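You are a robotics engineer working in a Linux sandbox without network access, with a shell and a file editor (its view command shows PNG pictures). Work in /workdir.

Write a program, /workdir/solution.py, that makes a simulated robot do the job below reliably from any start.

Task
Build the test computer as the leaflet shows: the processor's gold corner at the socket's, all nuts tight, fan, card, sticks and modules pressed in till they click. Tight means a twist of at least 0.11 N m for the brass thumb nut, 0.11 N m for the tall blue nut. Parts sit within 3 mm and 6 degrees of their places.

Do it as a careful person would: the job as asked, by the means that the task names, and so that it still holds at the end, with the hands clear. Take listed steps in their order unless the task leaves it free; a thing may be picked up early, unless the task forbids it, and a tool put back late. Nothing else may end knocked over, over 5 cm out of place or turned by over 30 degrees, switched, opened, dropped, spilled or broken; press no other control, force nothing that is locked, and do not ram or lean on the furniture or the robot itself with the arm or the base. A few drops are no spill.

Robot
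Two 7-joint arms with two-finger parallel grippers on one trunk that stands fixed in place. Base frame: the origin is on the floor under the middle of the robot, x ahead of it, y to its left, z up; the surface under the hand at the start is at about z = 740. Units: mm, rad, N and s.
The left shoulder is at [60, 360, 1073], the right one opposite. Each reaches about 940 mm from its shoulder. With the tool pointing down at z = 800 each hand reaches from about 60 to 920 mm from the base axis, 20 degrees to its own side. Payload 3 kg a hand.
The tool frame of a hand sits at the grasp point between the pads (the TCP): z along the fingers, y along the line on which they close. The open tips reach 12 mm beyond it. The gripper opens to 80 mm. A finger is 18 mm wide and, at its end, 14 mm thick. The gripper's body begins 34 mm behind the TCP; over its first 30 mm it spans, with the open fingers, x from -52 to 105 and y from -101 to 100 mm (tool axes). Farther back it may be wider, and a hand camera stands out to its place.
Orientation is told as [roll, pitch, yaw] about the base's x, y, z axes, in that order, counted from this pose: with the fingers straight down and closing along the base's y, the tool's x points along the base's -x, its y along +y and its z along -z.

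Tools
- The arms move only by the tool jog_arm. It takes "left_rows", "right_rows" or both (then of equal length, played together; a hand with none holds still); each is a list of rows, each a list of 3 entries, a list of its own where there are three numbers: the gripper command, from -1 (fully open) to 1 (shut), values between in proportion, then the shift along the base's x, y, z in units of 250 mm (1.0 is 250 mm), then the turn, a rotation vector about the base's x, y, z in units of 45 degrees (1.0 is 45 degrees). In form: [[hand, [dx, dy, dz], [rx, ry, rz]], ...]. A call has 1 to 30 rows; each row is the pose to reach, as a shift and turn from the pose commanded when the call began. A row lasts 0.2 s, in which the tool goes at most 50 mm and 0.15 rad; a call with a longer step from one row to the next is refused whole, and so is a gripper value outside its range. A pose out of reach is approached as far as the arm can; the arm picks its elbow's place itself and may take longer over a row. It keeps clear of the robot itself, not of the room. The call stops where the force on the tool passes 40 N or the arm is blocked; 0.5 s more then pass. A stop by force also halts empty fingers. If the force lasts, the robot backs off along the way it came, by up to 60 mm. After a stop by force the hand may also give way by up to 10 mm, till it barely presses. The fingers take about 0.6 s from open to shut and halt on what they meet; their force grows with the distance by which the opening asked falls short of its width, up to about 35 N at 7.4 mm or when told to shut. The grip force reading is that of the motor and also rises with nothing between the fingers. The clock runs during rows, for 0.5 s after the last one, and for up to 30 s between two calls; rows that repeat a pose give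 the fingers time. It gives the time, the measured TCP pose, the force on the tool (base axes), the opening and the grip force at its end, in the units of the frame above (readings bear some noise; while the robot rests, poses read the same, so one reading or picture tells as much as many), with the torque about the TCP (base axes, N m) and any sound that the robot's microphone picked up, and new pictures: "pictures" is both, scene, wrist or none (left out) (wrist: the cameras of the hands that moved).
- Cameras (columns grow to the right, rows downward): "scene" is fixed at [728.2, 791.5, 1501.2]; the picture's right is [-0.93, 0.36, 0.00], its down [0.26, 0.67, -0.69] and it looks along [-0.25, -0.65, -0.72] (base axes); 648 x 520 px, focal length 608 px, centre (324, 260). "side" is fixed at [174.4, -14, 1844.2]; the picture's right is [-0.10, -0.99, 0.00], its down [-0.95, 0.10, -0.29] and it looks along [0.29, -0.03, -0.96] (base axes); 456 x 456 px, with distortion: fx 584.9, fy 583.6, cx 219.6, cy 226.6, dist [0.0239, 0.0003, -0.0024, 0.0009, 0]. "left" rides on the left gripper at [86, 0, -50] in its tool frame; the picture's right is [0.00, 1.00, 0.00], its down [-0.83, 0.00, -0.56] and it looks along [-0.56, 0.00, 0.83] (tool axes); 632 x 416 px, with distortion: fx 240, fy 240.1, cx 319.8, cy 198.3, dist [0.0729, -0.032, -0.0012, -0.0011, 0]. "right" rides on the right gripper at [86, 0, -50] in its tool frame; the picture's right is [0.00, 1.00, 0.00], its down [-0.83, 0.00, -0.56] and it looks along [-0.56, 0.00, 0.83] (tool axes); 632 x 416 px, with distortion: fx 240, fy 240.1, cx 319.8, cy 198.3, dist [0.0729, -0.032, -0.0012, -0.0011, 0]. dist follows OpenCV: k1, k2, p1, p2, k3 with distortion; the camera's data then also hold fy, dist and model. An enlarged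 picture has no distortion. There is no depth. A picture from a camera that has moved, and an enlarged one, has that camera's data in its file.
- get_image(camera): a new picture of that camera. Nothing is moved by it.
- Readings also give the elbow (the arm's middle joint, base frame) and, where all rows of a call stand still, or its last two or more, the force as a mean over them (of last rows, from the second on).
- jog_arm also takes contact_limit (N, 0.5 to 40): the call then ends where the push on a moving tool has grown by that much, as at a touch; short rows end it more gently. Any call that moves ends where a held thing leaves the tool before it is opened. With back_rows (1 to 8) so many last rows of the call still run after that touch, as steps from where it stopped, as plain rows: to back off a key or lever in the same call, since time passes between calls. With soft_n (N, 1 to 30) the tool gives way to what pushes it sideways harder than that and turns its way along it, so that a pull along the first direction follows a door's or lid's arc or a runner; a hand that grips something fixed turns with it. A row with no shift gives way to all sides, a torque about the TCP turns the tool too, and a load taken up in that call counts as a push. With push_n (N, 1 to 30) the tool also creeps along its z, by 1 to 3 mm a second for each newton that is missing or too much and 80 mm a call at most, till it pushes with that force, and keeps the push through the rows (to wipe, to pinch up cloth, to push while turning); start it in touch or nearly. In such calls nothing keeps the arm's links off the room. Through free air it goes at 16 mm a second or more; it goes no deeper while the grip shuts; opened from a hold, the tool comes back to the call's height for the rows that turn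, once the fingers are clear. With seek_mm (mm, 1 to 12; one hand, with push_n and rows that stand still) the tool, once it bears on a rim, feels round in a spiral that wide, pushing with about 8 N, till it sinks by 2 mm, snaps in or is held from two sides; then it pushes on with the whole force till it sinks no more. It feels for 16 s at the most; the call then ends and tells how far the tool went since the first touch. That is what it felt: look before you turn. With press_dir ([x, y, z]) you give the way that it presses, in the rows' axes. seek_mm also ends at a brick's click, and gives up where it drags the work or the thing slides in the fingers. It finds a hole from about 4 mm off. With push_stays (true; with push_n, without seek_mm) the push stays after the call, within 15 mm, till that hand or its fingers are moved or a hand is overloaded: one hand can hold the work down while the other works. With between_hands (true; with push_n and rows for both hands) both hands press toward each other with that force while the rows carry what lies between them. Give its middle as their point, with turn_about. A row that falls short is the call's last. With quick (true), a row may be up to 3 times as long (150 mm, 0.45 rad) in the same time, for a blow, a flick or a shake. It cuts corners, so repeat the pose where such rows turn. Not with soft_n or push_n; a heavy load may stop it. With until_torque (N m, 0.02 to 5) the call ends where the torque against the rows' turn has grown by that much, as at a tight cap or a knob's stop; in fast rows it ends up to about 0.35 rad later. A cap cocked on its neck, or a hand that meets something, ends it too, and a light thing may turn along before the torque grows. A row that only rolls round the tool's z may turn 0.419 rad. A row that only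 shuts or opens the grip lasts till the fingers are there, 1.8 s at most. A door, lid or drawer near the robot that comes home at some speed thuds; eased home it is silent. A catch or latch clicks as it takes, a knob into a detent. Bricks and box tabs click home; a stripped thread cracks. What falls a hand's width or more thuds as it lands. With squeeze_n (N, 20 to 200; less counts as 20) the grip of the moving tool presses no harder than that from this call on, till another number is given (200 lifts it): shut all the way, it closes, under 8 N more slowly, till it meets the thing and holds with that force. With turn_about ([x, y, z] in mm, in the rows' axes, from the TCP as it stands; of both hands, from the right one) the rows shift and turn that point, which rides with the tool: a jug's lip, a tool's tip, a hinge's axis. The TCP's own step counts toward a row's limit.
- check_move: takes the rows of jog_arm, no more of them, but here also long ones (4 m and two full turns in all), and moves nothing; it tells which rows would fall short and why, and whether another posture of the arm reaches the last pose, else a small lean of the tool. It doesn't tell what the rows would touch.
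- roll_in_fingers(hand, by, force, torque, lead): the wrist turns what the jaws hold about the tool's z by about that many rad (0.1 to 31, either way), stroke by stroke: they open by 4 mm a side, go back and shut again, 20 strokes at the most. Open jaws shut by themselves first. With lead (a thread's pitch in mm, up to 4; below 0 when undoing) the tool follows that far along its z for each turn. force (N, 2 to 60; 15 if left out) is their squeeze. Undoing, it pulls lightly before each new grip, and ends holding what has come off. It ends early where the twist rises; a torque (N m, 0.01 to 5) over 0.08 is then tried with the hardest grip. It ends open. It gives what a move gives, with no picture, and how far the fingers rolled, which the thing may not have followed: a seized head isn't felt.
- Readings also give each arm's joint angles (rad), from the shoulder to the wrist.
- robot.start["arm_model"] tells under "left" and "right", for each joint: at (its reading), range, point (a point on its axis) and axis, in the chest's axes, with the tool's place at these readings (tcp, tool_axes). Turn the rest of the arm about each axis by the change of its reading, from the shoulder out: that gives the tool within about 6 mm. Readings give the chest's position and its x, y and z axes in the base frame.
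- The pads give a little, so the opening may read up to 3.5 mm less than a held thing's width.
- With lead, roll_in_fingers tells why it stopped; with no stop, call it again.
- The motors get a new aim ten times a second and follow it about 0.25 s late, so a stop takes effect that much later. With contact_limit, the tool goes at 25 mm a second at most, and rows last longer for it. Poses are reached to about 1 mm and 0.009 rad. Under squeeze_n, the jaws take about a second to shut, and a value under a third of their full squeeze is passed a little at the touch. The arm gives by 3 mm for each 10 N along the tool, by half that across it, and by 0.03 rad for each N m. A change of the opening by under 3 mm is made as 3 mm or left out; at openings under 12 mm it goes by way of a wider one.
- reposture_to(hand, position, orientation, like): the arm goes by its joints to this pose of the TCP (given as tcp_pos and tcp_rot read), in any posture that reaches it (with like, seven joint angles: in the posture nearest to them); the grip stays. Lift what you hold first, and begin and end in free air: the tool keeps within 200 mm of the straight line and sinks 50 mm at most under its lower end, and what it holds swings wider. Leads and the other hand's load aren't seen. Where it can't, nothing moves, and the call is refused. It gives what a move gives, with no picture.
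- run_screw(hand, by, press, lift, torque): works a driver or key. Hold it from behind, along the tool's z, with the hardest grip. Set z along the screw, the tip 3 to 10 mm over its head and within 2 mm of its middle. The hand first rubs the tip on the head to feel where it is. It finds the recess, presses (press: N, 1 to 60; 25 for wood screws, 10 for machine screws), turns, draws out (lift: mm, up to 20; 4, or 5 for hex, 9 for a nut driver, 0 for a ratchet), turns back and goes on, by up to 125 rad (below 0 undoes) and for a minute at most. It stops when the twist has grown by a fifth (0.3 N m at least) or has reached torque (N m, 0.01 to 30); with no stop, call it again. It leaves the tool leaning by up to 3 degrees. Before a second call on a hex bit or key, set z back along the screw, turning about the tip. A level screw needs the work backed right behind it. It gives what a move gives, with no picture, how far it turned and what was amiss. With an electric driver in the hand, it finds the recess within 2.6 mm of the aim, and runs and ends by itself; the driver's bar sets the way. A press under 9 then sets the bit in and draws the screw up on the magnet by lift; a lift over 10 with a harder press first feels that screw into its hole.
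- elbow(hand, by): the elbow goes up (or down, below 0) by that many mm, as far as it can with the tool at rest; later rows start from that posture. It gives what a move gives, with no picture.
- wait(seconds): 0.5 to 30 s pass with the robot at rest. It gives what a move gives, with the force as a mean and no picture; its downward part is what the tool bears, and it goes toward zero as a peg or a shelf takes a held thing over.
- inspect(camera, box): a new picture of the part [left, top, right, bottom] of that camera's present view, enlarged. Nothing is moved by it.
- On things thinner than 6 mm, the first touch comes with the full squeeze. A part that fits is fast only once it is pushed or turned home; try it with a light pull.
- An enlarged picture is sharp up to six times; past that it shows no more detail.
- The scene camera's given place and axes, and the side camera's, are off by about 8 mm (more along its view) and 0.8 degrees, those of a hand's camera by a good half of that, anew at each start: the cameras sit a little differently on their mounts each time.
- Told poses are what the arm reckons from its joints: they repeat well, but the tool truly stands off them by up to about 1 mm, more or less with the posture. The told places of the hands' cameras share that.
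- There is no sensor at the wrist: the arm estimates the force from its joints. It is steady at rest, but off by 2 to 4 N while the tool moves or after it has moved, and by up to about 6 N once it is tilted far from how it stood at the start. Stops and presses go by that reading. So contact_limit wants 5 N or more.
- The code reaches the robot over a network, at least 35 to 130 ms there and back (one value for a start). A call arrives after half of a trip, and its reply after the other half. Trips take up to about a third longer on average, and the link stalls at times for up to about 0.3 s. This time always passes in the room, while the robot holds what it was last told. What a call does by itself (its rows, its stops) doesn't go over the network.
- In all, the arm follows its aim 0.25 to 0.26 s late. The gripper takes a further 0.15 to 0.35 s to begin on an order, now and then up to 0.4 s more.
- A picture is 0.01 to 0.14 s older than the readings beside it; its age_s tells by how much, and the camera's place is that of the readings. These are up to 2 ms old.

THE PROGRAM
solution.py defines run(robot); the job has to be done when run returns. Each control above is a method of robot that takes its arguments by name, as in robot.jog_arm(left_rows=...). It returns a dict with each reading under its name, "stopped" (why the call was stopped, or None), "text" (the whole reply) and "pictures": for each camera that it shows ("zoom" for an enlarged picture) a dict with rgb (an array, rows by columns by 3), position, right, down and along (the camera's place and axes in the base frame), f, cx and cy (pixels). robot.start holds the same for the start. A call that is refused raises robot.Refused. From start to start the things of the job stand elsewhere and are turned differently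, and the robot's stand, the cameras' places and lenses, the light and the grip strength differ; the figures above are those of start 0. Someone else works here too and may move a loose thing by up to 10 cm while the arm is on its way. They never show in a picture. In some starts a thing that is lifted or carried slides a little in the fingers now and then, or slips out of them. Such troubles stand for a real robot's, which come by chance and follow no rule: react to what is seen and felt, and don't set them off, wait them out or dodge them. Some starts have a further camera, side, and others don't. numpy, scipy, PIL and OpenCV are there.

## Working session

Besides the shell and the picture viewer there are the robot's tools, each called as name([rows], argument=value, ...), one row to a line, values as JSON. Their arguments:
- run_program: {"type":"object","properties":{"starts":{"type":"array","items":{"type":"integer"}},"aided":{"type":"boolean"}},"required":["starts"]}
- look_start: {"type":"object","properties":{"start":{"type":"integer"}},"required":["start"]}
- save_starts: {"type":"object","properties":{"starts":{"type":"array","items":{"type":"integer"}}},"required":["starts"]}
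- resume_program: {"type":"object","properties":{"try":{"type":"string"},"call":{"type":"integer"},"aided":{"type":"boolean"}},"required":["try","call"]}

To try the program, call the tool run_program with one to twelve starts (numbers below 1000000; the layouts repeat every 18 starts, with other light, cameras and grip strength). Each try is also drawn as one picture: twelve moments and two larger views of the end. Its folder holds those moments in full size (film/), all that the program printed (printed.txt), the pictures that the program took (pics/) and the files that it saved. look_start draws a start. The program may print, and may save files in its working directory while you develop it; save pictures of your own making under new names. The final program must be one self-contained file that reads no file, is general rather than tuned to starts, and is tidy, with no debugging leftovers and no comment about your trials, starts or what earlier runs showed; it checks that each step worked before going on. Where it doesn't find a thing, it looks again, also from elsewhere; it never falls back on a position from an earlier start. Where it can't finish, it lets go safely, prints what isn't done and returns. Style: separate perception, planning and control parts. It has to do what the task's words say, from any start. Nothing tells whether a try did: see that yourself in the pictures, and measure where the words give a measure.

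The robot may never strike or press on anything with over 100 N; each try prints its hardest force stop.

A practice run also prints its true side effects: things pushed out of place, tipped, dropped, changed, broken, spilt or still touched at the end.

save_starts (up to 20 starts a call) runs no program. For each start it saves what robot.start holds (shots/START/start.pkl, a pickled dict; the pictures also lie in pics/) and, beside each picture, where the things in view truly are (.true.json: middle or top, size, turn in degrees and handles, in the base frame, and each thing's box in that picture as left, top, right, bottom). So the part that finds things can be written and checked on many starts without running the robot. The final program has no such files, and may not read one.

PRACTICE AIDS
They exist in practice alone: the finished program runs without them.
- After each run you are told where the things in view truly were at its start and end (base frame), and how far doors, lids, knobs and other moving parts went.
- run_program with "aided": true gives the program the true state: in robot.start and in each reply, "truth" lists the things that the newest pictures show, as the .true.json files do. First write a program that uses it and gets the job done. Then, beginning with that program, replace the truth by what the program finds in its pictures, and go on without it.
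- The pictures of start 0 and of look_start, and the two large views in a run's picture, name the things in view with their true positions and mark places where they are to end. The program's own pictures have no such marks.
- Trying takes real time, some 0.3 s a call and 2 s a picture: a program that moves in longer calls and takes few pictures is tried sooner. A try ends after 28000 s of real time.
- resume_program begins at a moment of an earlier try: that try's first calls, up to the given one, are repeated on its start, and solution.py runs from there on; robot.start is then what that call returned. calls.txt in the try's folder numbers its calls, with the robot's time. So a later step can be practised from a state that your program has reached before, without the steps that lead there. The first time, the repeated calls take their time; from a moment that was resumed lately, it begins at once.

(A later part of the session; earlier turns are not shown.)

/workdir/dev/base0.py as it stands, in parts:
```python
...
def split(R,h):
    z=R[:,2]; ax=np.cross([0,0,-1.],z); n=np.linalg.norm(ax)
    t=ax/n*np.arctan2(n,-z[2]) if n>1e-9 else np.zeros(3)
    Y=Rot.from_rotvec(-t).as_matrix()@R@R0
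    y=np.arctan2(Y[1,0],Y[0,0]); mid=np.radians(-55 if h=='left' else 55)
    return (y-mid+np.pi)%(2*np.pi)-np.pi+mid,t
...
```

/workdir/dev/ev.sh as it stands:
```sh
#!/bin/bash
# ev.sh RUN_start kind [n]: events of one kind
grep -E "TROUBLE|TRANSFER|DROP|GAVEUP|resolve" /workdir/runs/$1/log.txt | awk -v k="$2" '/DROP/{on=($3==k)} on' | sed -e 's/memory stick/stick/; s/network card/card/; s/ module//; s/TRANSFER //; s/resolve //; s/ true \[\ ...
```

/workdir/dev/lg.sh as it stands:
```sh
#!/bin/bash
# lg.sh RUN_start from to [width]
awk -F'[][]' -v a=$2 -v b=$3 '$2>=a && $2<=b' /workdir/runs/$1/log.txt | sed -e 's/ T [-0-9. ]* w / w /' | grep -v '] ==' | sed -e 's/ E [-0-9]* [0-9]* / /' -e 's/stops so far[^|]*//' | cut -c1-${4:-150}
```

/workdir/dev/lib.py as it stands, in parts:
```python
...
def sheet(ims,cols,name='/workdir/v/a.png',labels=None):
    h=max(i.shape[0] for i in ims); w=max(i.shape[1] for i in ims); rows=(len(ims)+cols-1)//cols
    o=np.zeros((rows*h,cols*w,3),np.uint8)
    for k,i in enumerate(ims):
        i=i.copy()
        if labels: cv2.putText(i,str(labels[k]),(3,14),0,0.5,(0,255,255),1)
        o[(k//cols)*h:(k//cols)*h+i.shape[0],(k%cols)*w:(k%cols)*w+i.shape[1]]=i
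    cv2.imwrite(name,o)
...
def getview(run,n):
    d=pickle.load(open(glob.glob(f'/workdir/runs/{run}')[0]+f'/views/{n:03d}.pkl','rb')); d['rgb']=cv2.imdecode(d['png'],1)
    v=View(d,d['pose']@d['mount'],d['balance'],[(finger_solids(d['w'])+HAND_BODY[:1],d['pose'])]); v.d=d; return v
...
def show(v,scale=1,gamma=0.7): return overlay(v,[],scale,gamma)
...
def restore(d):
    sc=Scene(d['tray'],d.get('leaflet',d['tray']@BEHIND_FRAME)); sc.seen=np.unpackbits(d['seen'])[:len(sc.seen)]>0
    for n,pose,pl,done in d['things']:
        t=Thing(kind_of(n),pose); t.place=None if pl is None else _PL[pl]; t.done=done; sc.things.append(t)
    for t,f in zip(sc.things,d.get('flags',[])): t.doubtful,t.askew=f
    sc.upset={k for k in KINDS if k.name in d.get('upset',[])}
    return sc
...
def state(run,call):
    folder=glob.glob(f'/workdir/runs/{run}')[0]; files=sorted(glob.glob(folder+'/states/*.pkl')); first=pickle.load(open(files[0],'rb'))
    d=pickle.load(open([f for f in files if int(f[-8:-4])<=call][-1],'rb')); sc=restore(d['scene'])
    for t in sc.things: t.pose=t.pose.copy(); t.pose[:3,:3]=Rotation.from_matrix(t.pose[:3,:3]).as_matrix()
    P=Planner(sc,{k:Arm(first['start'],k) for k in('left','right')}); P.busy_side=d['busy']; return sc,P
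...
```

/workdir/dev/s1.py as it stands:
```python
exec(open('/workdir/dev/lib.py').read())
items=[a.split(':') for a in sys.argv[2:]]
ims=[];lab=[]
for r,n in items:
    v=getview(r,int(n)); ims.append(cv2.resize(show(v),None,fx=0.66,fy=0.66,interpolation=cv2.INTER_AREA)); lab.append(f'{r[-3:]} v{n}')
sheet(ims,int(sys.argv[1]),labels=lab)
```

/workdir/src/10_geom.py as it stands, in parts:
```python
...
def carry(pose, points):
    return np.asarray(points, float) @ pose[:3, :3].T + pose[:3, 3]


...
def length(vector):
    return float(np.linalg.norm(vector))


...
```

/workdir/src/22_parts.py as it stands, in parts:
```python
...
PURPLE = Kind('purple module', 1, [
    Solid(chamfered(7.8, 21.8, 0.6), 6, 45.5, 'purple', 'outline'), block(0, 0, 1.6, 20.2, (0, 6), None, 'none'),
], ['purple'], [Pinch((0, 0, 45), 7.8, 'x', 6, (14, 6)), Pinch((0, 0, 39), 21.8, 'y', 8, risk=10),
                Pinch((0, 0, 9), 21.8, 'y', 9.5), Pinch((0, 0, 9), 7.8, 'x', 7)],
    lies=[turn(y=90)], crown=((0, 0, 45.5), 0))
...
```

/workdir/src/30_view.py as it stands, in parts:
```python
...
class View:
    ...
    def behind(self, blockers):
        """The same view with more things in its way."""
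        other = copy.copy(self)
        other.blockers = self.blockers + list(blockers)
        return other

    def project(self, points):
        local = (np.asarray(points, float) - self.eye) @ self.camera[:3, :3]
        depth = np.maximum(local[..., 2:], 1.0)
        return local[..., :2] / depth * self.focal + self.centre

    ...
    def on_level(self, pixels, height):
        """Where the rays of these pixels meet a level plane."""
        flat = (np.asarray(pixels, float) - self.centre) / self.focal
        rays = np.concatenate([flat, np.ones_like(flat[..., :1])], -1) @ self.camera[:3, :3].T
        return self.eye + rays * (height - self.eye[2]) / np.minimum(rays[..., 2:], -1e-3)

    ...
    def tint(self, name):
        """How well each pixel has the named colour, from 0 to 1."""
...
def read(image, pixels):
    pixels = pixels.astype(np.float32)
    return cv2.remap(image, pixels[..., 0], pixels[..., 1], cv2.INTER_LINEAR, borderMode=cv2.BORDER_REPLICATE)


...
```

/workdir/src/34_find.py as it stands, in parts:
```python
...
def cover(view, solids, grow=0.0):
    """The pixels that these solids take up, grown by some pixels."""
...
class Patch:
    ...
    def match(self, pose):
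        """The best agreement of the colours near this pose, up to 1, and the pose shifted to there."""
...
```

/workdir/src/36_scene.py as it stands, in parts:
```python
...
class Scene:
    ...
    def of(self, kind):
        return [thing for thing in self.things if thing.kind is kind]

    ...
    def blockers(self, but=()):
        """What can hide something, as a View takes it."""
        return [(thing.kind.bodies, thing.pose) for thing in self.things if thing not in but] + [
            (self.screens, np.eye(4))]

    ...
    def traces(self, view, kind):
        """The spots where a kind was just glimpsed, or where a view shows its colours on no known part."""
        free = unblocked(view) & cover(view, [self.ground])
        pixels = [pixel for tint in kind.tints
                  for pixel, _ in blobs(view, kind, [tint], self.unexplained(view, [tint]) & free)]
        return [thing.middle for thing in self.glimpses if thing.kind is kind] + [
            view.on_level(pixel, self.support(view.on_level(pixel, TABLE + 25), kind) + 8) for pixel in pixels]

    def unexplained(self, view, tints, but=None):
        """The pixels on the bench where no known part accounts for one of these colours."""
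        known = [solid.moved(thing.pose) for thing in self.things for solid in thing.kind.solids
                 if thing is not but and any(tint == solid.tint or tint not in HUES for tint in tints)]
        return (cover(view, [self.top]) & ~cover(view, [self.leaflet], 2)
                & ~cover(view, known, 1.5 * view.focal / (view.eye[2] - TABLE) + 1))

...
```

run_program(starts=[180,181,182,185,186,190], aided=true)

```text
start 180: the program ran to its end; ended at 1955 s after 1190 calls; force stops 0; side effects: none; picture: runs/030_start180/film.png
truly, at the start (base frame, mm): small mainboard middle [594.0, 414.0, 769.0], turned 40.0 degrees; orange board spacer middle [519.0, 255.0, 747.0], turned 14.0 degrees; orange board spacer middle [687.0, 189.0, 747.0], turned -91.0 degrees; orange board spacer middle [483.0, 198.0, 747.0], turned 45.0 degrees; small processor middle [573.0, -160.0, 757.0], turned -90.0 degrees; heat sink middle [474.0, -277.0, 755.0], turned -102.0 degrees; brass thumb nut middle [549.0, 182.0, 747.0], turned 173.0 degrees; brass thumb nut middle [439.0, 43.0, 747.0], turned -76.0 degrees; brass thumb nut middle [458.0, 104.0, 747.0], turned 125.0 degrees; brass thumb nut middle [499.0, 10.0, 747.0], turned 23.0 degrees; tall blue nut middle [430.0, -81.0, 749.0], turned -16.0 degrees; tall blue nut middle [448.0, -34.0, 749.0], turned -148.0 degrees; white sink fan middle [564.0, -283.0, 752.0], turned 117.0 degrees; blue memory stick middle [717.0, -285.0, 762.0], turned -90.0 degrees; blue memory stick middle [675.0, -285.0, 762.0], turned -90.0 degrees; green network card middle [675.0, -152.0, 776.0], turned -90.0 degrees
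truly, at the end (base frame, mm): small mainboard middle [624.0, 29.0, 798.0], turned -90.0 degrees; orange board spacer middle [701.0, 126.0, 775.0], turned 43.0 degrees; orange board spacer middle [550.0, 126.0, 775.0], turned -161.0 degrees; orange board spacer middle [701.0, -66.0, 775.0], turned -92.0 degrees; orange board spacer middle [549.0, -66.0, 775.0], turned 16.0 degrees; small processor middle [625.0, 11.0, 791.0], turned -90.0 degrees; heat sink middle [624.0, 12.0, 808.0], turned -90.0 degrees; brass thumb nut middle [549.0, 182.0, 747.0], turned 173.0 degrees; brass thumb nut middle [439.0, 43.0, 747.0], turned -76.0 degrees; brass thumb nut middle [458.0, 104.0, 747.0], turned 125.0 degrees; brass thumb nut middle [499.0, 10.0, 747.0], turned 23.0 degrees; tall blue nut middle [430.0, -81.0, 749.0], turned -16.0 degrees; tall blue nut middle [448.0, -34.0, 749.0], turned -148.0 degrees; white sink fan middle [624.0, 12.0, 827.0], turned -90.0 degrees; blue memory stick middle [670.0, 11.0, 803.0], turned -90.0 degrees; blue memory stick middle [578.0, 11.0, 803.0], turned -90.0 degrees
Trouble: the processor slipped out of the fingers.
Trouble: the processor slipped out of the fingers.
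Trouble: the processor slipped out of the fingers.
Trouble: the processor slipped out of the fingers.
Trouble: the heat sink slipped out of the fingers.
Trouble: the fan slipped out of the fingers.
Trouble: the memory stick slipped out of the fingers.
Trouble: the network card slipped out of the fingers.
Trouble: the network card slipped out of the fingers.
Trouble: the red module slipped out of the fingers.
Trouble: the red module does not go in.
Trouble: the red module slipped out of the fingers.
Trouble: the purple module slipped out of the fingers.
Trouble: no purple module is to be seen.
Trouble: no purple module is to be seen.
Trouble: no purple module is to be seen.
Trouble: no purple module is to be seen.
Trouble: no purple module is to be seen.
Trouble: the yellow module slipped out of the fingers.
Not done: purple module

start 181: the program ran to its end; ended at 2386 s after 1329 calls; force stops 2, the hardest at 62 N; side effects: none; picture: runs/030_start181/film.png
truly, at the start (base frame, mm): small mainboard middle [542.0, 294.0, 772.0], turned 114.0 degrees; orange board spacer middle [570.0, 160.0, 747.0], turned 84.0 degrees; orange board spacer middle [439.0, 121.0, 747.0], turned 81.0 degrees; small processor middle [573.0, -210.0, 757.0], turned -90.0 degrees; heat sink middle [548.0, -500.0, 755.0], turned 69.0 degrees; brass thumb nut middle [447.0, 271.0, 747.0], turned 149.0 degrees; brass thumb nut middle [469.0, 164.0, 747.0], turned -169.0 degrees; brass thumb nut middle [464.0, 20.0, 747.0], turned 5.0 degrees; brass thumb nut middle [506.0, 41.0, 747.0], turned -32.0 degrees; tall blue nut middle [466.0, -63.0, 755.0], turned -110.0 degrees; tall blue nut middle [462.0, -150.0, 749.0], turned 85.0 degrees; white sink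 fan middle [573.0, -296.0, 752.0], turned -81.0 degrees; blue memory stick middle [717.0, -335.0, 762.0], turned -90.0 degrees; blue memory stick middle [675.0, -335.0, 762.0], turned -90.0 degrees; green network card middle [675.0, -202.0, 776.0], turned -90.0 degrees; yellow power module middle [623.0, -370.0, 764.0], turned -90.0 degrees
truly, at the end (base frame, mm): small mainboard middle [625.0, -20.0, 798.0], turned -90.0 degrees; orange board spacer middle [701.0, 77.0, 775.0], turned -38.0 degrees; orange board spacer middle [549.0, -116.0, 775.0], turned 128.0 degrees; orange board spacer middle [702.0, -116.0, 775.0], turned -9.0 degrees; orange board spacer middle [549.0, 77.0, 775.0], turned 145.0 degrees; small processor middle [625.0, -38.0, 791.0], turned -90.0 degrees; heat sink middle [625.0, -37.0, 808.0], turned 90.0 degrees; brass thumb nut middle [447.0, 271.0, 747.0], turned 149.0 degrees; brass thumb nut middle [469.0, 164.0, 747.0], turned -169.0 degrees; brass thumb nut middle [464.0, 20.0, 747.0], turned 4.0 degrees; brass thumb nut middle [506.0, 41.0, 747.0], turned -33.0 degrees; tall blue nut middle [466.0, -63.0, 755.0], turned -110.0 degrees; tall blue nut middle [462.0, -150.0, 749.0], turned 85.0 degrees; white sink fan middle [668.0, 147.0, 747.0], turned 140.0 degrees; blue memory stick middle [579.0, -38.0, 803.0], turned -90.0 degrees; blue memory stick middle [671.0, -38.0, 803.0], turned -90.0 degrees
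Trouble: the spacer slipped out of the fingers.
Trouble: the processor slipped out of the fingers.
Trouble: the heat sink slipped out of the fingers.
Trouble: the fan slipped out of the fingers.
Trouble: the fan did not click.
Trouble: the fan did not click.
Trouble: the fan is not where it was.
Trouble: no fan is to be seen.
Trouble: no fan is to be seen.
Trouble: the memory stick slipped out of the fingers.
Trouble: the memory stick slipped out of the fingers.
Trouble: the memory stick is not in its place.
Trouble: the network card slipped out of the fingers.
Trouble: the red module slipped out of the fingers.
Trouble: the purple module slipped out of the fingers.
Trouble: the purple module does not go in.
Trouble: the purple module does not go in.
Trouble: the purple module does not go in.
Trouble: the purple module is not in its place.
Trouble: the fingers did not get the purple module.
Trouble: the yellow module slipped out of the fingers.
Not done: fan, purple module

start 182: the program ran to its end; ended at 1206 s after 722 calls; force stops 0; side effects: none; picture: runs/030_start182/film.png
truly, at the start (base frame, mm): small mainboard middle [699.0, 326.0, 770.0], turned -81.0 degrees; orange board spacer middle [495.0, 168.0, 747.0], turned -155.0 degrees; orange board spacer middle [468.0, 384.0, 747.0], turned 166.0 degrees; orange board spacer middle [430.0, 31.0, 747.0], turned 138.0 degrees; orange board spacer middle [515.0, 222.0, 747.0], turned -162.0 degrees; small processor middle [574.0, -211.0, 757.0], turned -85.0 degrees; heat sink middle [464.0, -296.0, 755.0], turned 179.0 degrees; brass thumb nut middle [559.0, 161.0, 747.0], turned -106.0 degrees; brass thumb nut middle [485.0, 51.0, 747.0], turned -118.0 degrees; brass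 thumb nut middle [428.0, -22.0, 747.0], turned -108.0 degrees; brass thumb nut middle [484.0, 102.0, 747.0], turned -95.0 degrees; tall blue nut middle [499.0, -122.0, 749.0], turned -101.0 degrees; tall blue nut middle [482.0, -179.0, 749.0], turned 131.0 degrees; white sink fan middle [571.0, -314.0, 752.0], turned -86.0 degrees; blue memory stick middle [717.0, -335.0, 762.0], turned -90.0 degrees; blue memory stick middle [675.0, -335.0, 762.0], turned -90.0 degrees
truly, at the end (base frame, mm): small mainboard middle [624.0, -20.0, 798.0], turned -90.0 degrees; orange board spacer middle [701.0, -116.0, 775.0], turned 115.0 degrees; orange board spacer middle [549.0, -117.0, 775.0], turned 83.0 degrees; orange board spacer middle [700.0, 76.0, 775.0], turned -145.0 degrees; orange board spacer middle [548.0, 76.0, 775.0], turned -178.0 degrees; small processor middle [624.0, -38.0, 791.0], turned -90.0 degrees; heat sink middle [624.0, -38.0, 808.0], turned 90.0 degrees; brass thumb nut middle [559.0, 161.0, 747.0], turned -106.0 degrees; brass thumb nut middle [485.0, 51.0, 747.0], turned -118.0 degrees; brass thumb nut middle [428.0, -22.0, 747.0], turned -108.0 degrees; brass thumb nut middle [484.0, 102.0, 747.0], turned -95.0 degrees; tall blue nut middle [499.0, -122.0, 749.0], turned -101.0 degrees; tall blue nut middle [482.0, -179.0, 749.0], turned 131.0 degrees; white sink fan middle [624.0, -38.0, 827.0], turned -90.0 degrees; blue memory stick middle [578.0, -38.0, 803.0], turned -90.0 degrees; blue memory stick middle [670.0, -38.0, 803.0], turned -90.0 degrees
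Trouble: the processor slipped out of the fingers.
Trouble: the heat sink slipped out of the fingers.
Trouble: the fan slipped out of the fingers.
Trouble: the network card slipped out of the fingers.
Trouble: the red module slipped out of the fingers.
Trouble: the purple module slipped out of the fingers.
Trouble: the yellow module slipped out of the fingers.
The computer is built.

start 185: the program ran to its end; ended at 2110 s after 1262 calls; force stops 2, the hardest at 40 N; side effects: pc nut0 on the floor; pc power on the floor; pc drive on the floor; picture: runs/030_start185/film.png
truly, at the start (base frame, mm): small mainboard middle [582.0, 303.0, 768.0], turned -161.0 degrees; orange board spacer middle [637.0, 204.0, 747.0], turned -93.0 degrees; orange board spacer middle [557.0, 412.0, 747.0], turned -145.0 degrees; orange board spacer middle [524.0, 385.0, 747.0], turned 165.0 degrees; orange board spacer middle [610.0, 451.0, 747.0], turned -9.0 degrees; small processor middle [623.0, -160.0, 757.0], turned -90.0 degrees; heat sink middle [510.0, -237.0, 755.0], turned 11.0 degrees; brass thumb nut middle [471.0, 164.0, 747.0], turned 177.0 degrees; brass thumb nut middle [466.0, 128.0, 747.0], turned -54.0 degrees; brass thumb nut middle [519.0, 82.0, 747.0], turned 77.0 degrees; brass thumb nut middle [535.0, 15.0, 747.0], turned -90.0 degrees; tall blue nut middle [502.0, -46.0, 749.0], turned 39.0 degrees; tall blue nut middle [510.0, -99.0, 749.0], turned 34.0 degrees; white sink fan middle [620.0, -250.0, 752.0], turned -90.0 degrees; blue memory stick middle [767.0, -285.0, 762.0], turned -90.0 degrees; blue memory stick middle [725.0, -285.0, 762.0], turned -90.0 degrees
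truly, at the end (base frame, mm): small mainboard middle [675.0, 29.0, 798.0], turned -90.0 degrees; orange board spacer middle [752.0, -66.0, 775.0], turned 161.0 degrees; orange board spacer middle [751.0, 126.0, 775.0], turned -146.0 degrees; orange board spacer middle [599.0, -66.0, 775.0], turned 151.0 degrees; orange board spacer middle [599.0, 126.0, 775.0], turned -107.0 degrees; small processor middle [697.0, -96.0, 743.0], turned 147.0 degrees; heat sink middle [675.0, 11.0, 808.0], turned 90.0 degrees; brass thumb nut middle [132.0, 1128.0, 9.0], turned 72.0 degrees; brass thumb nut middle [453.0, 113.0, 747.0], turned 3.0 degrees; brass thumb nut middle [519.0, 82.0, 747.0], turned 77.0 degrees; brass thumb nut middle [535.0, 15.0, 747.0], turned -90.0 degrees; tall blue nut middle [502.0, -46.0, 749.0], turned 39.0 degrees; tall blue nut middle [508.0, -96.0, 748.0], turned 102.0 degrees; white sink fan middle [675.0, 11.0, 827.0], turned -90.0 degrees; blue memory stick middle [629.0, 11.0, 803.0], turned -90.0 degrees; blue memory stick middle [721.0, 11.0, 803.0], turned -90.0 degrees
Trouble: the fingers did not get the spacer.
Trouble: the spacer slipped out of the fingers.
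Trouble: the processor slipped out of the fingers.
Trouble: the heat sink slipped out of the fingers.
Trouble: the fan slipped out of the fingers.
Trouble: the network card slipped out of the fingers.
Trouble: the red module slipped out of the fingers.
Trouble: the red module is not in its place.
Trouble: the purple module slipped out of the fingers.
Trouble: the purple module slipped out of the fingers.
Trouble: no purple module is to be seen.
Trouble: no purple module is to be seen.
Trouble: no purple module is to be seen.
Trouble: no purple module is to be seen.
Trouble: the yellow module slipped out of the fingers.
Trouble: no yellow module is to be seen.
Trouble: no yellow module is to be seen.
Trouble: no yellow module is to be seen.
Trouble: no yellow module is to be seen.
Trouble: no yellow module is to be seen.
Not done: processor, purple module, yellow module

start 186: the program ran to its end; ended at 1930 s after 1086 calls; force stops 1, the hardest at 40 N; side effects: none; picture: runs/030_start186/film.png
truly, at the start (base frame, mm): small mainboard middle [454.0, 246.0, 765.0], turned 89.0 degrees; orange board spacer middle [568.0, 76.0, 747.0], turned 127.0 degrees; orange board spacer middle [404.0, 114.0, 747.0], turned 77.0 degrees; orange board spacer middle [669.0, 200.0, 747.0], turned -137.0 degrees; orange board spacer middle [383.0, 6.0, 747.0], turned -43.0 degrees; small processor middle [523.0, -260.0, 757.0], turned -90.0 degrees; heat sink middle [408.0, -328.0, 755.0], turned 125.0 degrees; brass thumb nut middle [504.0, 94.0, 747.0], turned 163.0 degrees; brass thumb nut middle [457.0, 48.0, 747.0], turned -26.0 degrees; brass thumb nut middle [446.0, -36.0, 747.0], turned -86.0 degrees; brass thumb nut middle [415.0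, 43.0, 747.0], turned -1.0 degrees; tall blue nut middle [451.0, -181.0, 749.0], turned -45.0 degrees; tall blue nut middle [365.0, -121.0, 749.0], turned 76.0 degrees; white sink fan middle [524.0, -376.0, 752.0], turned -93.0 degrees; blue memory stick middle [667.0, -385.0, 762.0], turned -90.0 degrees; blue memory stick middle [625.0, -385.0, 762.0], turned -90.0 degrees
truly, at the end (base frame, mm): small mainboard middle [573.0, -69.0, 798.0], turned -89.0 degrees; orange board spacer middle [652.0, -165.0, 775.0], turned 82.0 degrees; orange board spacer middle [497.0, 26.0, 775.0], turned 77.0 degrees; orange board spacer middle [650.0, 27.0, 775.0], turned -166.0 degrees; orange board spacer middle [499.0, -166.0, 775.0], turned -104.0 degrees; small processor middle [573.0, -87.0, 791.0], turned -89.0 degrees; heat sink middle [574.0, -87.0, 808.0], turned -90.0 degrees; brass thumb nut middle [504.0, 94.0, 747.0], turned 163.0 degrees; brass thumb nut middle [457.0, 48.0, 747.0], turned -26.0 degrees; brass thumb nut middle [446.0, -36.0, 747.0], turned -86.0 degrees; brass thumb nut middle [415.0, 43.0, 747.0], turned -1.0 degrees; tall blue nut middle [451.0, -181.0, 749.0], turned -45.0 degrees; tall blue nut middle [365.0, -121.0, 749.0], turned 76.0 degrees; white sink fan middle [574.0, -87.0, 827.0], turned -179.0 degrees; blue memory stick middle [432.0, 137.0, 743.0], turned -31.0 degrees; blue memory stick middle [392.0, 169.0, 750.0], turned 152.0 degrees
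Trouble: the processor slipped out of the fingers.
Trouble: the heat sink slipped out of the fingers.
Trouble: the fan slipped out of the fingers.
Trouble: the memory stick slipped out of the fingers.
Trouble: the memory stick does not go in.
Trouble: the memory stick does not go in.
Trouble: the right hand did not arrive: out of reach.
Trouble: the memory stick is not in its place.
Trouble: the fingers did not get the memory stick.
Trouble: the network card slipped out of the fingers.
Trouble: the network card is not in its place.
Trouble: the network card is not in its place.
Trouble: the red module slipped out of the fingers.
Trouble: the purple module slipped out of the fingers.
Trouble: the fingers met something at the yellow module.
Trouble: the yellow module slipped out of the fingers.
Trouble: the yellow module does not go in.
Not done: memory stick, memory stick

start 190: the program ran to its end; ended at 1340 s after 831 calls; force stops 0; side effects: none; picture: runs/030_start190/film.png
truly, at the start (base frame, mm): small mainboard middle [740.0, 210.0, 772.0], turned -2.0 degrees; orange board spacer middle [597.0, 26.0, 747.0], turned 100.0 degrees; orange board spacer middle [626.0, 264.0, 747.0], turned -132.0 degrees; orange board spacer middle [611.0, 70.0, 747.0], turned -154.0 degrees; orange board spacer middle [553.0, -62.0, 747.0], turned 94.0 degrees; small processor middle [673.0, -310.0, 757.0], turned -90.0 degrees; heat sink middle [558.0, -427.0, 755.0], turned 90.0 degrees; brass thumb nut middle [683.0, 43.0, 747.0], turned -144.0 degrees; brass thumb nut middle [546.0, -130.0, 747.0], turned 20.0 degrees; brass thumb nut middle [602.0, -32.0, 747.0], turned -5.0 degrees; brass thumb nut middle [590.0, -177.0, 747.0],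 turned 93.0 degrees; tall blue nut middle [538.0, -187.0, 749.0], turned 66.0 degrees; tall blue nut middle [587.0, -312.0, 749.0], turned -8.0 degrees; white sink fan middle [671.0, -378.0, 752.0], turned -90.0 degrees; blue memory stick middle [817.0, -435.0, 762.0], turned -90.0 degrees; blue memory stick middle [775.0, -435.0, 762.0], turned -90.0 degrees
truly, at the end (base frame, mm): small mainboard middle [724.0, -121.0, 798.0], turned -90.0 degrees; orange board spacer middle [801.0, -216.0, 775.0], turned 24.0 degrees; orange board spacer middle [649.0, -216.0, 775.0], turned 138.0 degrees; orange board spacer middle [801.0, -24.0, 775.0], turned 130.0 degrees; orange board spacer middle [649.0, -24.0, 775.0], turned 110.0 degrees; small processor middle [724.0, -139.0, 791.0], turned -91.0 degrees; heat sink middle [723.0, -139.0, 808.0], turned 90.0 degrees; brass thumb nut middle [683.0, 43.0, 747.0], turned -144.0 degrees; brass thumb nut middle [546.0, -130.0, 747.0], turned 20.0 degrees; brass thumb nut middle [602.0, -32.0, 747.0], turned -5.0 degrees; brass thumb nut middle [590.0, -177.0, 747.0], turned 93.0 degrees; tall blue nut middle [538.0, -187.0, 749.0], turned 66.0 degrees; tall blue nut middle [582.0, -315.0, 748.0], turned -80.0 degrees; white sink fan middle [723.0, -139.0, 827.0], turned 180.0 degrees; blue memory stick middle [678.0, -139.0, 803.0], turned -90.0 degrees; blue memory stick middle [770.0, -139.0, 803.0], turned -90.0 degrees
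Trouble: the processor slipped out of the fingers.
Trouble: the heat sink slipped out of the fingers.
Trouble: the fan slipped out of the fingers.
Trouble: the network card slipped out of the fingers.
Trouble: the red module slipped out of the fingers.
Trouble: the fingers did not get the red module.
Trouble: the purple module slipped out of the fingers.
Trouble: the yellow module slipped out of the fingers.
The computer is built.
```

```bash
cd /workdir; for a in "180 proc 12" "180 purple 9" "181 fan 12" "181 purple 22" "185 proc 8" "186 mem 22"; do echo "# $a"; dev/ev.sh 030_start$a; done
```

```text
# 180 proc 12
[207] DROP proc 7 10 [614.5 -25.4 846. ]
[211] TROUBLE processor slipped out of fingers
[239] processor True ASKEW [604.8 -27.8 793.7] tilt 20 true [([605.0, -28.0, 794.0], 20)]
[239] processor left 14.7 (613,-31,806 y-200 p0) -> (481,187,761 y-180 p-16) ASIDE ROUGH [ 1.1 -12.2 11.1]
[268] processor True flat [469.4 185. 742.3] tilt 0 true [([470.0, 185.0, 743.0], 0)]
[268] processor left 4.4 (469,185,754 y-89 p0) -> (625,12,803 y-180 p-0) PLACE [ 0. 0. 13.7]
[278] TROUBLE processor slipped out of fingers
[293] processor True flat [469.2 184.7 742.3] tilt 0 true [([470.0, 184.0, 743.0], 0)]
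[293] processor left 4.9 (469,185,754 y0 p0) -> (625,12,803 y-90 p0) PLACE [ 0. 0. 13.7]
[304] TROUBLE processor slipped out of fingers
[319] processor True flat [468.8 183.2 742.3] tilt 0 true [([469.0, 183.0, 743.0], 0)]
[319] processor right 7.2 (469,183,754 y-181 p0) -> (625,12,803 y-270 p-0) PLACE [ 0. 0. 13.7]
# 180 purple 9
[1004] DROP purple 2 13 [ 622.4 -241.3 884.6]
[1008] TROUBLE purple slipped out of fingers
[1038] TROUBLE no purple is to be seen
[1056] TROUBLE no purple is to be seen
[1074] TROUBLE no purple is to be seen
[1092] TROUBLE no purple is to be seen
[1110] GAVEUP purple does not get to its place
[1110] yellow right 12.0 (532,-418,754 y-267 p2) -> (556,-15,828 y0 p0) PLACE HANDOVER [-7.5 0. 6.3]
# 181 fan 12
[396] DROP fan 10 15 [ 606.7 -143.6 866.5]
[400] TROUBLE fan slipped out of fingers
[414] fan True ASKEW [ 586.7 -174.3 754.4] tilt 163 true [([587.0, -174.0, 755.0], 163)]
[414] DRAG ASIDE fan right 41.6 (587,-174,779 y60 p0) -> (631,-167,779 y60 p0)
[433] fan True flat [ 590. -171.5 752.4] tilt 0 true [([590.0, -172.0, 752.0], 180)]
[433] fan right 2.4 (590,-171,761 y90 p8) -> (627,-38,836 y-0 p8) PLACE [-0. 0.2 16.3]
[469] TROUBLE fan did not click
[483] TROUBLE fan did not click
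[483] fan left 0.8 (625,-39,836 y-90 p0) -> (625,-38,836 y-90 p0) PLACE [ 0. 0. 16.3]
[489] TROUBLE fan is not where it was
[514] fan False flat [ 624.7 -161.3 747.4] tilt 0
[523] fan False flat [ 566.2 -244.1 752.4] tilt 0
# 181 purple 22
[1009] DROP purple 8 13 [ 579.9 -105.9 885. ]
[1013] TROUBLE purple slipped out of fingers
[1029] purple True flat [ 579.6 -138.6 755.5] tilt 1
[1029] purple left 8.4 (579,-139,781 y-90 p0) -> (555,10,836 y-90 p0) PLACE [ 0. 0. 48.]
[1076] TROUBLE purple does not go in
[1077] purple right 13.5 (580,-139,781 y-270 p-0) -> (556,10,836 y-270 p-0) PLACE [ 0. 0. 48.]
[1124] TROUBLE purple does not go in
[1125] purple right 23.6 (581,-140,783 y-90 p20) -> (556,13,838 y90 p20) PLACE [-0. 2.1 50.6]
[1175] TROUBLE purple does not go in
[1176] purple right 21.8 (576,-146,783 y-89 p20) -> (556,12,838 y90 p20) PLACE [-0. 2.1 50.6]
[1220] TROUBLE purple is not in its place
[1236] purple True flat [480.9 40.1 743.9] tilt 90
[1236] purple left 13.6 (481,40,753 y20 p0) -> (470,91,753 y-60 p0) ASIDE ROUGH [-9.1 -0. 22.8]
[1244] GAVEUP purple does not get to its place
[1244] yellow right 1.3 (623,-370,773 y0 p4) -> (556,-64,819 y-0 p4) PLACE [ 0. 0. 28.]
# 185 proc 8
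[252] DROP proc 5 10 [644.1 -88.5 845.8]
[256] TROUBLE processor slipped out of fingers
[280] processor True ASKEW [647.2 -95.3 755.3] tilt 130 true [([651.0, -89.0, 743.0], 180)]
[280] DRAG ASIDE processor right 42.8 (647,-95,782 y90 p0) -> (692,-103,782 y90 p0)
[309] processor True ASKEW [671.3 -91.7 746.7] tilt 169 true [([672.0, -92.0, 743.0], 180)]
[309] DRAG ASIDE processor left 49.2 (671,-92,764 y-90 p0) -> (629,-107,764 y-90 p0)
[339] processor True ASKEW [642.9 -98. 743.3] tilt 179 true [([643.0, -98.0, 743.0], 180)]
[339] DRAG ASIDE processor right 47.1 (643,-98,758 y90 p0) -> (687,-106,758 y90 p0)
# 186 mem 22
[333] DROP mem 10 13 [628.9 -75.2 863.1]
[337] TROUBLE stick slipped out of fingers
[353] stick True ASKEW [ 619.2 -127. 793.6] tilt 94 true [([619.0, -127.0, 794.0], 90)]
[353] stick right 3.8 (624,-437,774 y-270 p0) -> (621,-140,816 y-270 p-0) PLACE [ 0. -52. 29.5]
[400] TROUBLE stick does not go in
[401] stick right 8.8 (624,-439,779 y90 p-20) -> (621,-143,821 y90 p-20) PLACE [ 0. -54.1 33.6]
[449] TROUBLE stick does not go in
[450] stick right 8.5 (625,-438,779 y-90 p19) -> (622,-34,821 y-270 p20) PLACE [-0. 54.1 33.6]
[491] TROUBLE right hand did not arrive: out of reach
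[511] TROUBLE stick is not in its place
[539] stick True ASKEW [627.7 -92.1 806.3] tilt 59 true [([628.0, -92.0, 807.0], 58)]
[539] stick right 13.3 (619,-184,799 y90 p0) -> (468,116,753 y-210 p0) ASIDE ROUGH [ 5.5 -57. 16.7]
[567] stick True ASKEW [392.1 169.6 750.7] tilt 100 true [([392.0, 169.0, 750.0], 90)]
[567] stick left 37.5 (628,-35,807 y-90 p-0) -> (375,112,764 y-90 p0) ASIDE ROUGH [ 0.2 -57. 17.9]
[573] GAVEUP stick does not get to its place
[573] card right 1.3 (626,-254,795 y0 p0) -> (577,5,839 y0 p0) PLACE [ 0. 0. 50.]
```

```bash
cd /workdir && dev/lg.sh 030_start180 270 277 140 | cut -c1-140; dev/lg.sh 030_start180 297 304 140 | grep "g0"; dev/lg.sh 030_start180 323 332 140 | grep "g0"; dev/lg.sh 030_start181 1014 1050 140 | grep -v "g80" | cut -c1-140; grep -n "force\b.*40\|passe\|overl" runs/030_*/log.txt | cut -c10-190
```

```text
[271] again v101 processor True 0.7 d [ 0. -0.1 0. ] [ 0. 0. -0.4]
[272] l  3r g38  > 469.1 185.3 779.3 | 0.0 0.0 -90.0 | F -0 -0 0 w 38.2 
[273] l  8r g38 contact=10 > 470.2 184.7 754.0 | 0.1 0.0 -90.0 | F 0 0 1 w 38.2 
[274] l  3r g0  > 469.8 185.0 754.0 | 0.1 0.0 -90.0 | F 1 0 0 w 31.7 
[276] sight v102 processor 0.69 [ 0.9 0. -0.7 -0.2 -0.5 -0.5]
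[277] l  4r g0  > 469.7 184.5 768.8 | 0.1 -0.1 -90.1 | F 0 1 0 w 0.0 row 4: the held thing left the tool
[299] l  3r g0  > 469.3 185.2 754.3 | -0.3 -0.1 0.3 | F 0 -1 1 w 31.7 
[302] l  4r g0  > 468.7 185.0 769.7 | -0.3 -0.1 0.3 | F 0 1 -2 w 31.7 
[303] l  18r g0  > 471.0 183.5 845.8 | 0.0 -0.1 -0.5 | F 0 -1 -0 w 0.0 row 4: the held thing left the tool
[326] r  3r g0  > 469.5 184.0 754.4 | 0.0 0.1 179.6 | F -1 2 4 w 31.7 
[329] r  4r g0  > 468.8 183.2 770.0 | -0.2 0.0 179.5 | F -1 3 -0 w 31.7 
[330] r  18r g0  > 487.6 163.0 846.8 | 0.1 -0.2 168.9 | F -1 3 -2 w 0.0 row 5: the held thing left the tool
[1017] id v315 purple module 0.47 [ 577.6 -137.6 740. ] yaw 0 tilt 0
[1029] askew v319 purple module 0.49 [ 579.8 -138.6 732.7 0. -0.5 0.2]
[1029] resolve purple module True flat [ 579.6 -138.6 755.5] tilt 1 true []
[1029] TRANSFER purple module left 8.4 (579,-139,781 y-90 p0) -> (555,10,836 y-90 p0) PLACE [ 0. 0. 48.]
[1031] l  19r g38  > 579.0 -139.1 846.4 | 0.5 0.0 -89.8 | F -2 2 -0 w 37.7 
[1033] again v320 purple module True 0.45 d [ 0.2 -0.1 0. ] [ 0. 0. -0.1]
[1034] l  3r g22  > 579.4 -138.9 806.7 | 0.5 0.0 -89.8 | F -2 0 -1 w 21.7 
[1035] l  8r g22 contact=10 > 579.1 -138.5 780.8 | 0.5 0.0 -89.8 | F -1 1 -0 w 21.7 
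[1036] l  3r g0  > 579.5 -138.6 780.3 | 0.5 0.0 -89.8 | F -1 1 0 w 7.2 
[1038] sight v321 purple module 0.02 [-0. 0. 0. 0. 0. 0.]
[1039] l  4r g0  > 579.2 -138.4 795.8 | 0.4 0.0 -89.8 | F -1 2 -0 w 7.2 
[1040] l  10r g0  > 554.9 10.8 871.8 | 0.1 0.0 -89.9 | F -1 2 0 w 7.2 
[1042] sight v322 purple module 0.6 [-0.6 0.1 -0.5 -0.1 -0.5 -0.5]
[1042] slid 1.2
[1044] build v324 True 0.83 [624.39 -19.65 782.77 0.11 0.11 -0.04] d [-0.45 0.2 ]
[1045] l  3r g0  > 554.6 11.0 844.7 | -0.1 0.5 -90.4 | F -2 0 0 w 7.2 
[1046] l  5r g0 contact=6 > 555.0 10.7 831.8 | -0.1 0.5 -90.4 | F 0 1 1 w 7.2 
[1046] height purple module -1.8 xy [ 0.5 -0.5]
[1047] l  2r g0 push_n=30 seek_mm=3 > 549.2 13.8 831.0 | 0.4 0.2 -90.9 | F -1 -2 10 w 7.2 the left went: [-5.6, 3.2, -0.4] | 
[1047] height purple module -2.6 xy [-4.9 2.4]
[1048] l  5r g0  > 554.2 12.3 865.6 | -0.6 0.9 -90.4 | F -2 1 -2 w 7.2 
[1049] l  1r g0  > 554.5 11.9 870.9 | -0.4 0.4 -89.9 | F -2 2 -2 w 7.2 
start181/log.txt:347:[417] r  15r g0 push_n=6 > 598.7 -172.7 772.3 | -0.5 -0.1 59.8 | F 0 1 1 T -0.07 0.13 0.15 w 1.2 E -282 1291 stops so far: 1, the hardest at 40 N | row 6: the f
start181/log.txt:647:[808] r  8r g0 push_n=30 > 579.5 -44.6 810.7 | 0.3 -0.5 -0.2 | F 1 1 2 T -0.07 0.16 0.12 w 1.0 E -218 1294 stops so far: 2, the hardest at 62 N | row 8: the for
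start185/log.txt:275:[342] r  16r g0 push_n=6 > 654.9 -98.6 757.8 | 0.1 -0.2 89.9 | F -2 -0 2 T -0.21 -0.11 0.06 w 9.9 E -294 1234 stops so far: 1, the hardest at 40 N | row 6: the 
start185/log.txt:384:[511] r  8r g0 contact=6 > 633.4 -95.6 757.7 | -0.1 -0.2 90.3 | F -2 1 2 T -0.17 -0.06 0.09 w 6.7 E -301 1244 stops so far: 2, the hardest at 40 N | row 8: the 
start186/log.txt:717:[804] r  15r g0 push_n=6 > 557.1 -201.8 760.1 | 0.2 0.0 90.1 | F 1 2 0 T -0.17 0.19 -0.13 w 0.0 E -326 1301 stops so far: 1, the hardest at 40 N | row 10: the f
```

```bash
cd /workdir && grep -o "askew v[0-9]* fan" runs/030_start181/log.txt | tr '\n' ' '; python3 - <<'E'
exec(open('/workdir/dev/lib.py').read())
for n in range(290,345):
    try: v=getview('030_start180',n)
    except Exception: break
    if 1004<v.d['call']<1040: print(n,v.d['call'],v.d['tag'],end='; ')
E
dev/lg.sh 030_start181 790 812 150 | grep -v "g80" | cut -c1-150
```

```text
askew v139 fan askew v145 fan askew v170 fan askew v173 fan askew v176 fan askew v184 fan askew v187 fan askew v190 fan askew v199 fan askew v202 fan askew v205 fan 303 1011 look_around; 304 1012 follow; 305 1015 look_around; 306 1016 follow; 307 1019 look_around; 308 1020 follow; 309 1023 look_around; 310 1027 look_around; 311 1030 look_around; 312 1031 search; 313 1032 search; 314 1035 look_around; 315 1038 look_around; [791] build v254 True 0.79 [624.95 -19.48 782.77 0.11 0.11 0. ] d [-0.03 0.2 ]
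[792] r  3r g0  > 579.2 -86.4 824.1 | 0.2 -1.3 90.1 | F 1 1 0 w 6.6 
[793] r  5r g0 contact=6 > 579.5 -86.4 816.6 | 0.1 -1.5 90.2 | F 1 0 0 w 6.6 | row 5: TOUCH
[793] height memory stick 3.5 xy [ 0.3 -0.3]
[794] r  2r g0 push_n=8 seek_mm=3 > 580.5 -84.1 815.0 | -0.5 -1.5 90.3 | F 0 -1 -0 w 6.6 the right went: [1.0, 2.2, -1.2] | | row 2: SANK/HELD
[794] height memory stick 1.9 xy [1.5 2. ]
[795] r  3r g15  > 580.5 -84.1 815.0 | -0.5 -1.5 90.3 | F 1 -1 -1 w 14.6 
[796] r  6r g15  > 580.4 -83.8 880.0 | -0.5 -1.5 90.3 | F 1 2 0 w 14.6 
[798] seated v255 memory stick 0.77 [1. 0.7 1.4 0.7 0.1 0.3]
[799] r  13r g0  > 579.6 -43.7 873.5 | 0.1 0.3 0.0 | F 0 0 1 w 0.0 
[802] build v257 True 0.89 [625.84 -18.83 782.77 0.11 0.11 -0. ] d [0.89 0.65]
[803] r  3r g0  > 579.8 -42.5 839.9 | 0.1 0.2 0.2 | F 2 1 0 w 0.0 
[804] r  5r g0 contact=6 > 581.0 -42.9 836.2 | 0.1 0.2 0.2 | F 0 -0 -0 w 0.0 | row 4: TOUCH
[805] r  8r g0 push_n=30 > 581.1 -43.0 835.7 | 0.9 -0.4 0.2 | F 0 -4 31 w 0.0 
[806] r  4r g0  > 580.2 -43.0 841.6 | 0.1 0.2 0.2 | F 1 -1 -0 w 0.0 
[807] r  5r g0 contact=6 > 580.2 -42.8 827.5 | 0.1 0.2 -0.3 | F 2 0 2 w 0.0 
[808] r  8r g0 push_n=30 > 579.5 -44.6 810.7 | 0.3 -0.5 -0.2 | F 1 1 2 w 1.0 | row 8: the force on the tool passed its limit at 62 N (the readings are
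[809] r  4r g0  > 580.4 -43.1 832.6 | 0.1 0.0 -0.2 | F 1 -1 -0 w 0.0 
[810] r  7r g40  > 580.0 -43.4 897.1 | 0.1 0.0 -0.2 | F 1 0 -1 w 40.0 
[812] seated v258 memory stick 0.02 [ 0.1 -0.8 1. -0. -0.2 -0.9]
```

```bash
cd /workdir && dev/ev.sh 030_start181 mem 9; python3 dev/s1.py 3 030_start180:303 030_start180:305 030_start180:307 030_start181:317 030_start181:318 030_start181:321 030_start181:143 030_start181:144 030_start181:322
```

```text
[672] DROP mem 8 15 [ 653.6 -150.1 870.5]
[676] TROUBLE stick slipped out of fingers
[692] stick True flat [ 603. -225. 748.3] tilt 90 true [([602.0, -225.0, 748.0], 90)]
[692] stick right 24.0 (594,-258,758 y-260 p-0) -> (503,102,753 y-240 p-0) ASIDE ROUGH [ -9.7 -33.9 15.2]
[703] TROUBLE stick slipped out of fingers
[728] stick True ASKEW [ 593.2 -228.2 753.5] tilt 112 true [([593.0, -228.0, 754.0], 110)]
[728] stick right 17.4 (564,-277,760 y60 p0) -> (449,95,764 y30 p-0) ASIDE ROUGH [ -6. -57.4 15.2]
[759] stick True flat [501. 140.1 743.3] tilt 90 true [([501.0, 139.0, 743.0], 90)]
[759] stick left 8.8 (544,178,753 y-138 p-2) -> (579,-90,816 y-270 p-0) PLACE HANDOVER [-9.7 57.3 17. ]
```

View /workdir/v/a.png

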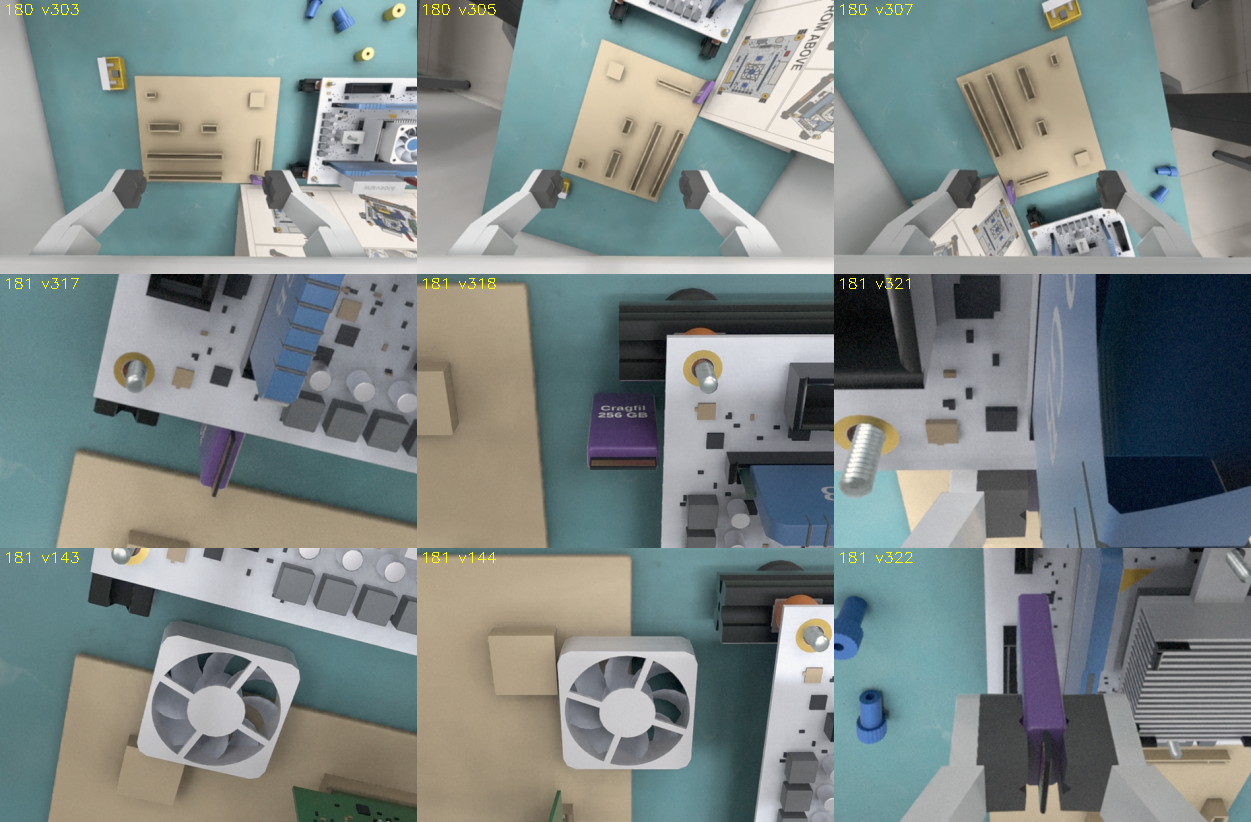

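```bash
cd /workdir && cat > dev/t13.py <<'E'
# replay of resolve: t13.py RUNGLOB kind...
exec(open('/workdir/dev/lib.py').read())
def cases(g,k):
    for d in sorted(glob.glob('/workdir/runs/'+g)):
        L=open(d+'/log.txt').read().split('\n')
        for a,b in zip(L,L[1:]):
            m=re.match(r'\[(\d+)\] askew v(\d+) '+k.name,a)
            if m and ' True ' in b: yield d.split('/')[-1],int(m[1]),int(m[2]),b
def setup(run,call,n,k):
    V=[getview(run,i) for i in(n-2,n-1,n)]; sc,_=state(run,call); aim=V[1].on_level(np.array([316,208.]),760)
    th=min(sc.of(k),key=lambda t:length((t.middle-aim)[:2])); return [v.behind(sc.blockers([th])) for v in V],sc,th
def crop(v,k,pose,size=200):
    im=show(v)
    for s in k.bodies:
        cv2.polylines(im,[cv2.convexHull(v.project(carry(pose,s.corners)).astype(np.int32))],True,(0,255,255),1,cv2.LINE_AA)
    px=v.project(carry(pose,k.corners)); c=(px.min(0)+px.max(0))/2; h=int(np.ptp(px,axis=0).max()*0.7)
    return cv2.resize(cv2.getRectSubPix(im,(2*h,2*h),tuple(map(float,c))),(size,size),interpolation=cv2.INTER_AREA)
if __name__=='__main__' and len(sys.argv)>2:
    ims=[];lab=[]
    for k in map(kind_of,sys.argv[2:]):
        for run,call,n,b in cases(sys.argv[1],k):
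            V,sc,th=setup(run,call,n,k); ims.append(crop(V[1],k,th.pose,170)); lab.append(f'{run[-3:]} {call}')
    sheet(ims,7,labels=lab)
E
python3 dev/t13.py '030*' red purple; python3 - <<'E'
exec(open('/workdir/dev/lib.py').read())
for n in(305,307):
    v=getview('030_start180',n); sc=restore(v.d['state']); t=v.tint('purple')>0.5
    print(t.sum(),(t&sc.unexplained(v,['purple'])).sum(),(t&cover(v,[sc.ground])).sum(),(t&~cover(v,[sc.leaflet],2)).sum(),(t&~cover(v,[sc.leaflet],0)).sum(),sc.traces(v,PURPLE),sc.leaflet.corners.min(0), v.on_level(np.argwhere(t).mean(0)[::-1],750))
E
```

```text
454 76 454 76 153 [] [ 729.6  -186.69  740.  ] [ 727.51 -138.49  750.  ]
286 38 286 38 91 [] [ 729.6  -186.69  740.  ] [ 727.67 -136.57  750.  ]
```

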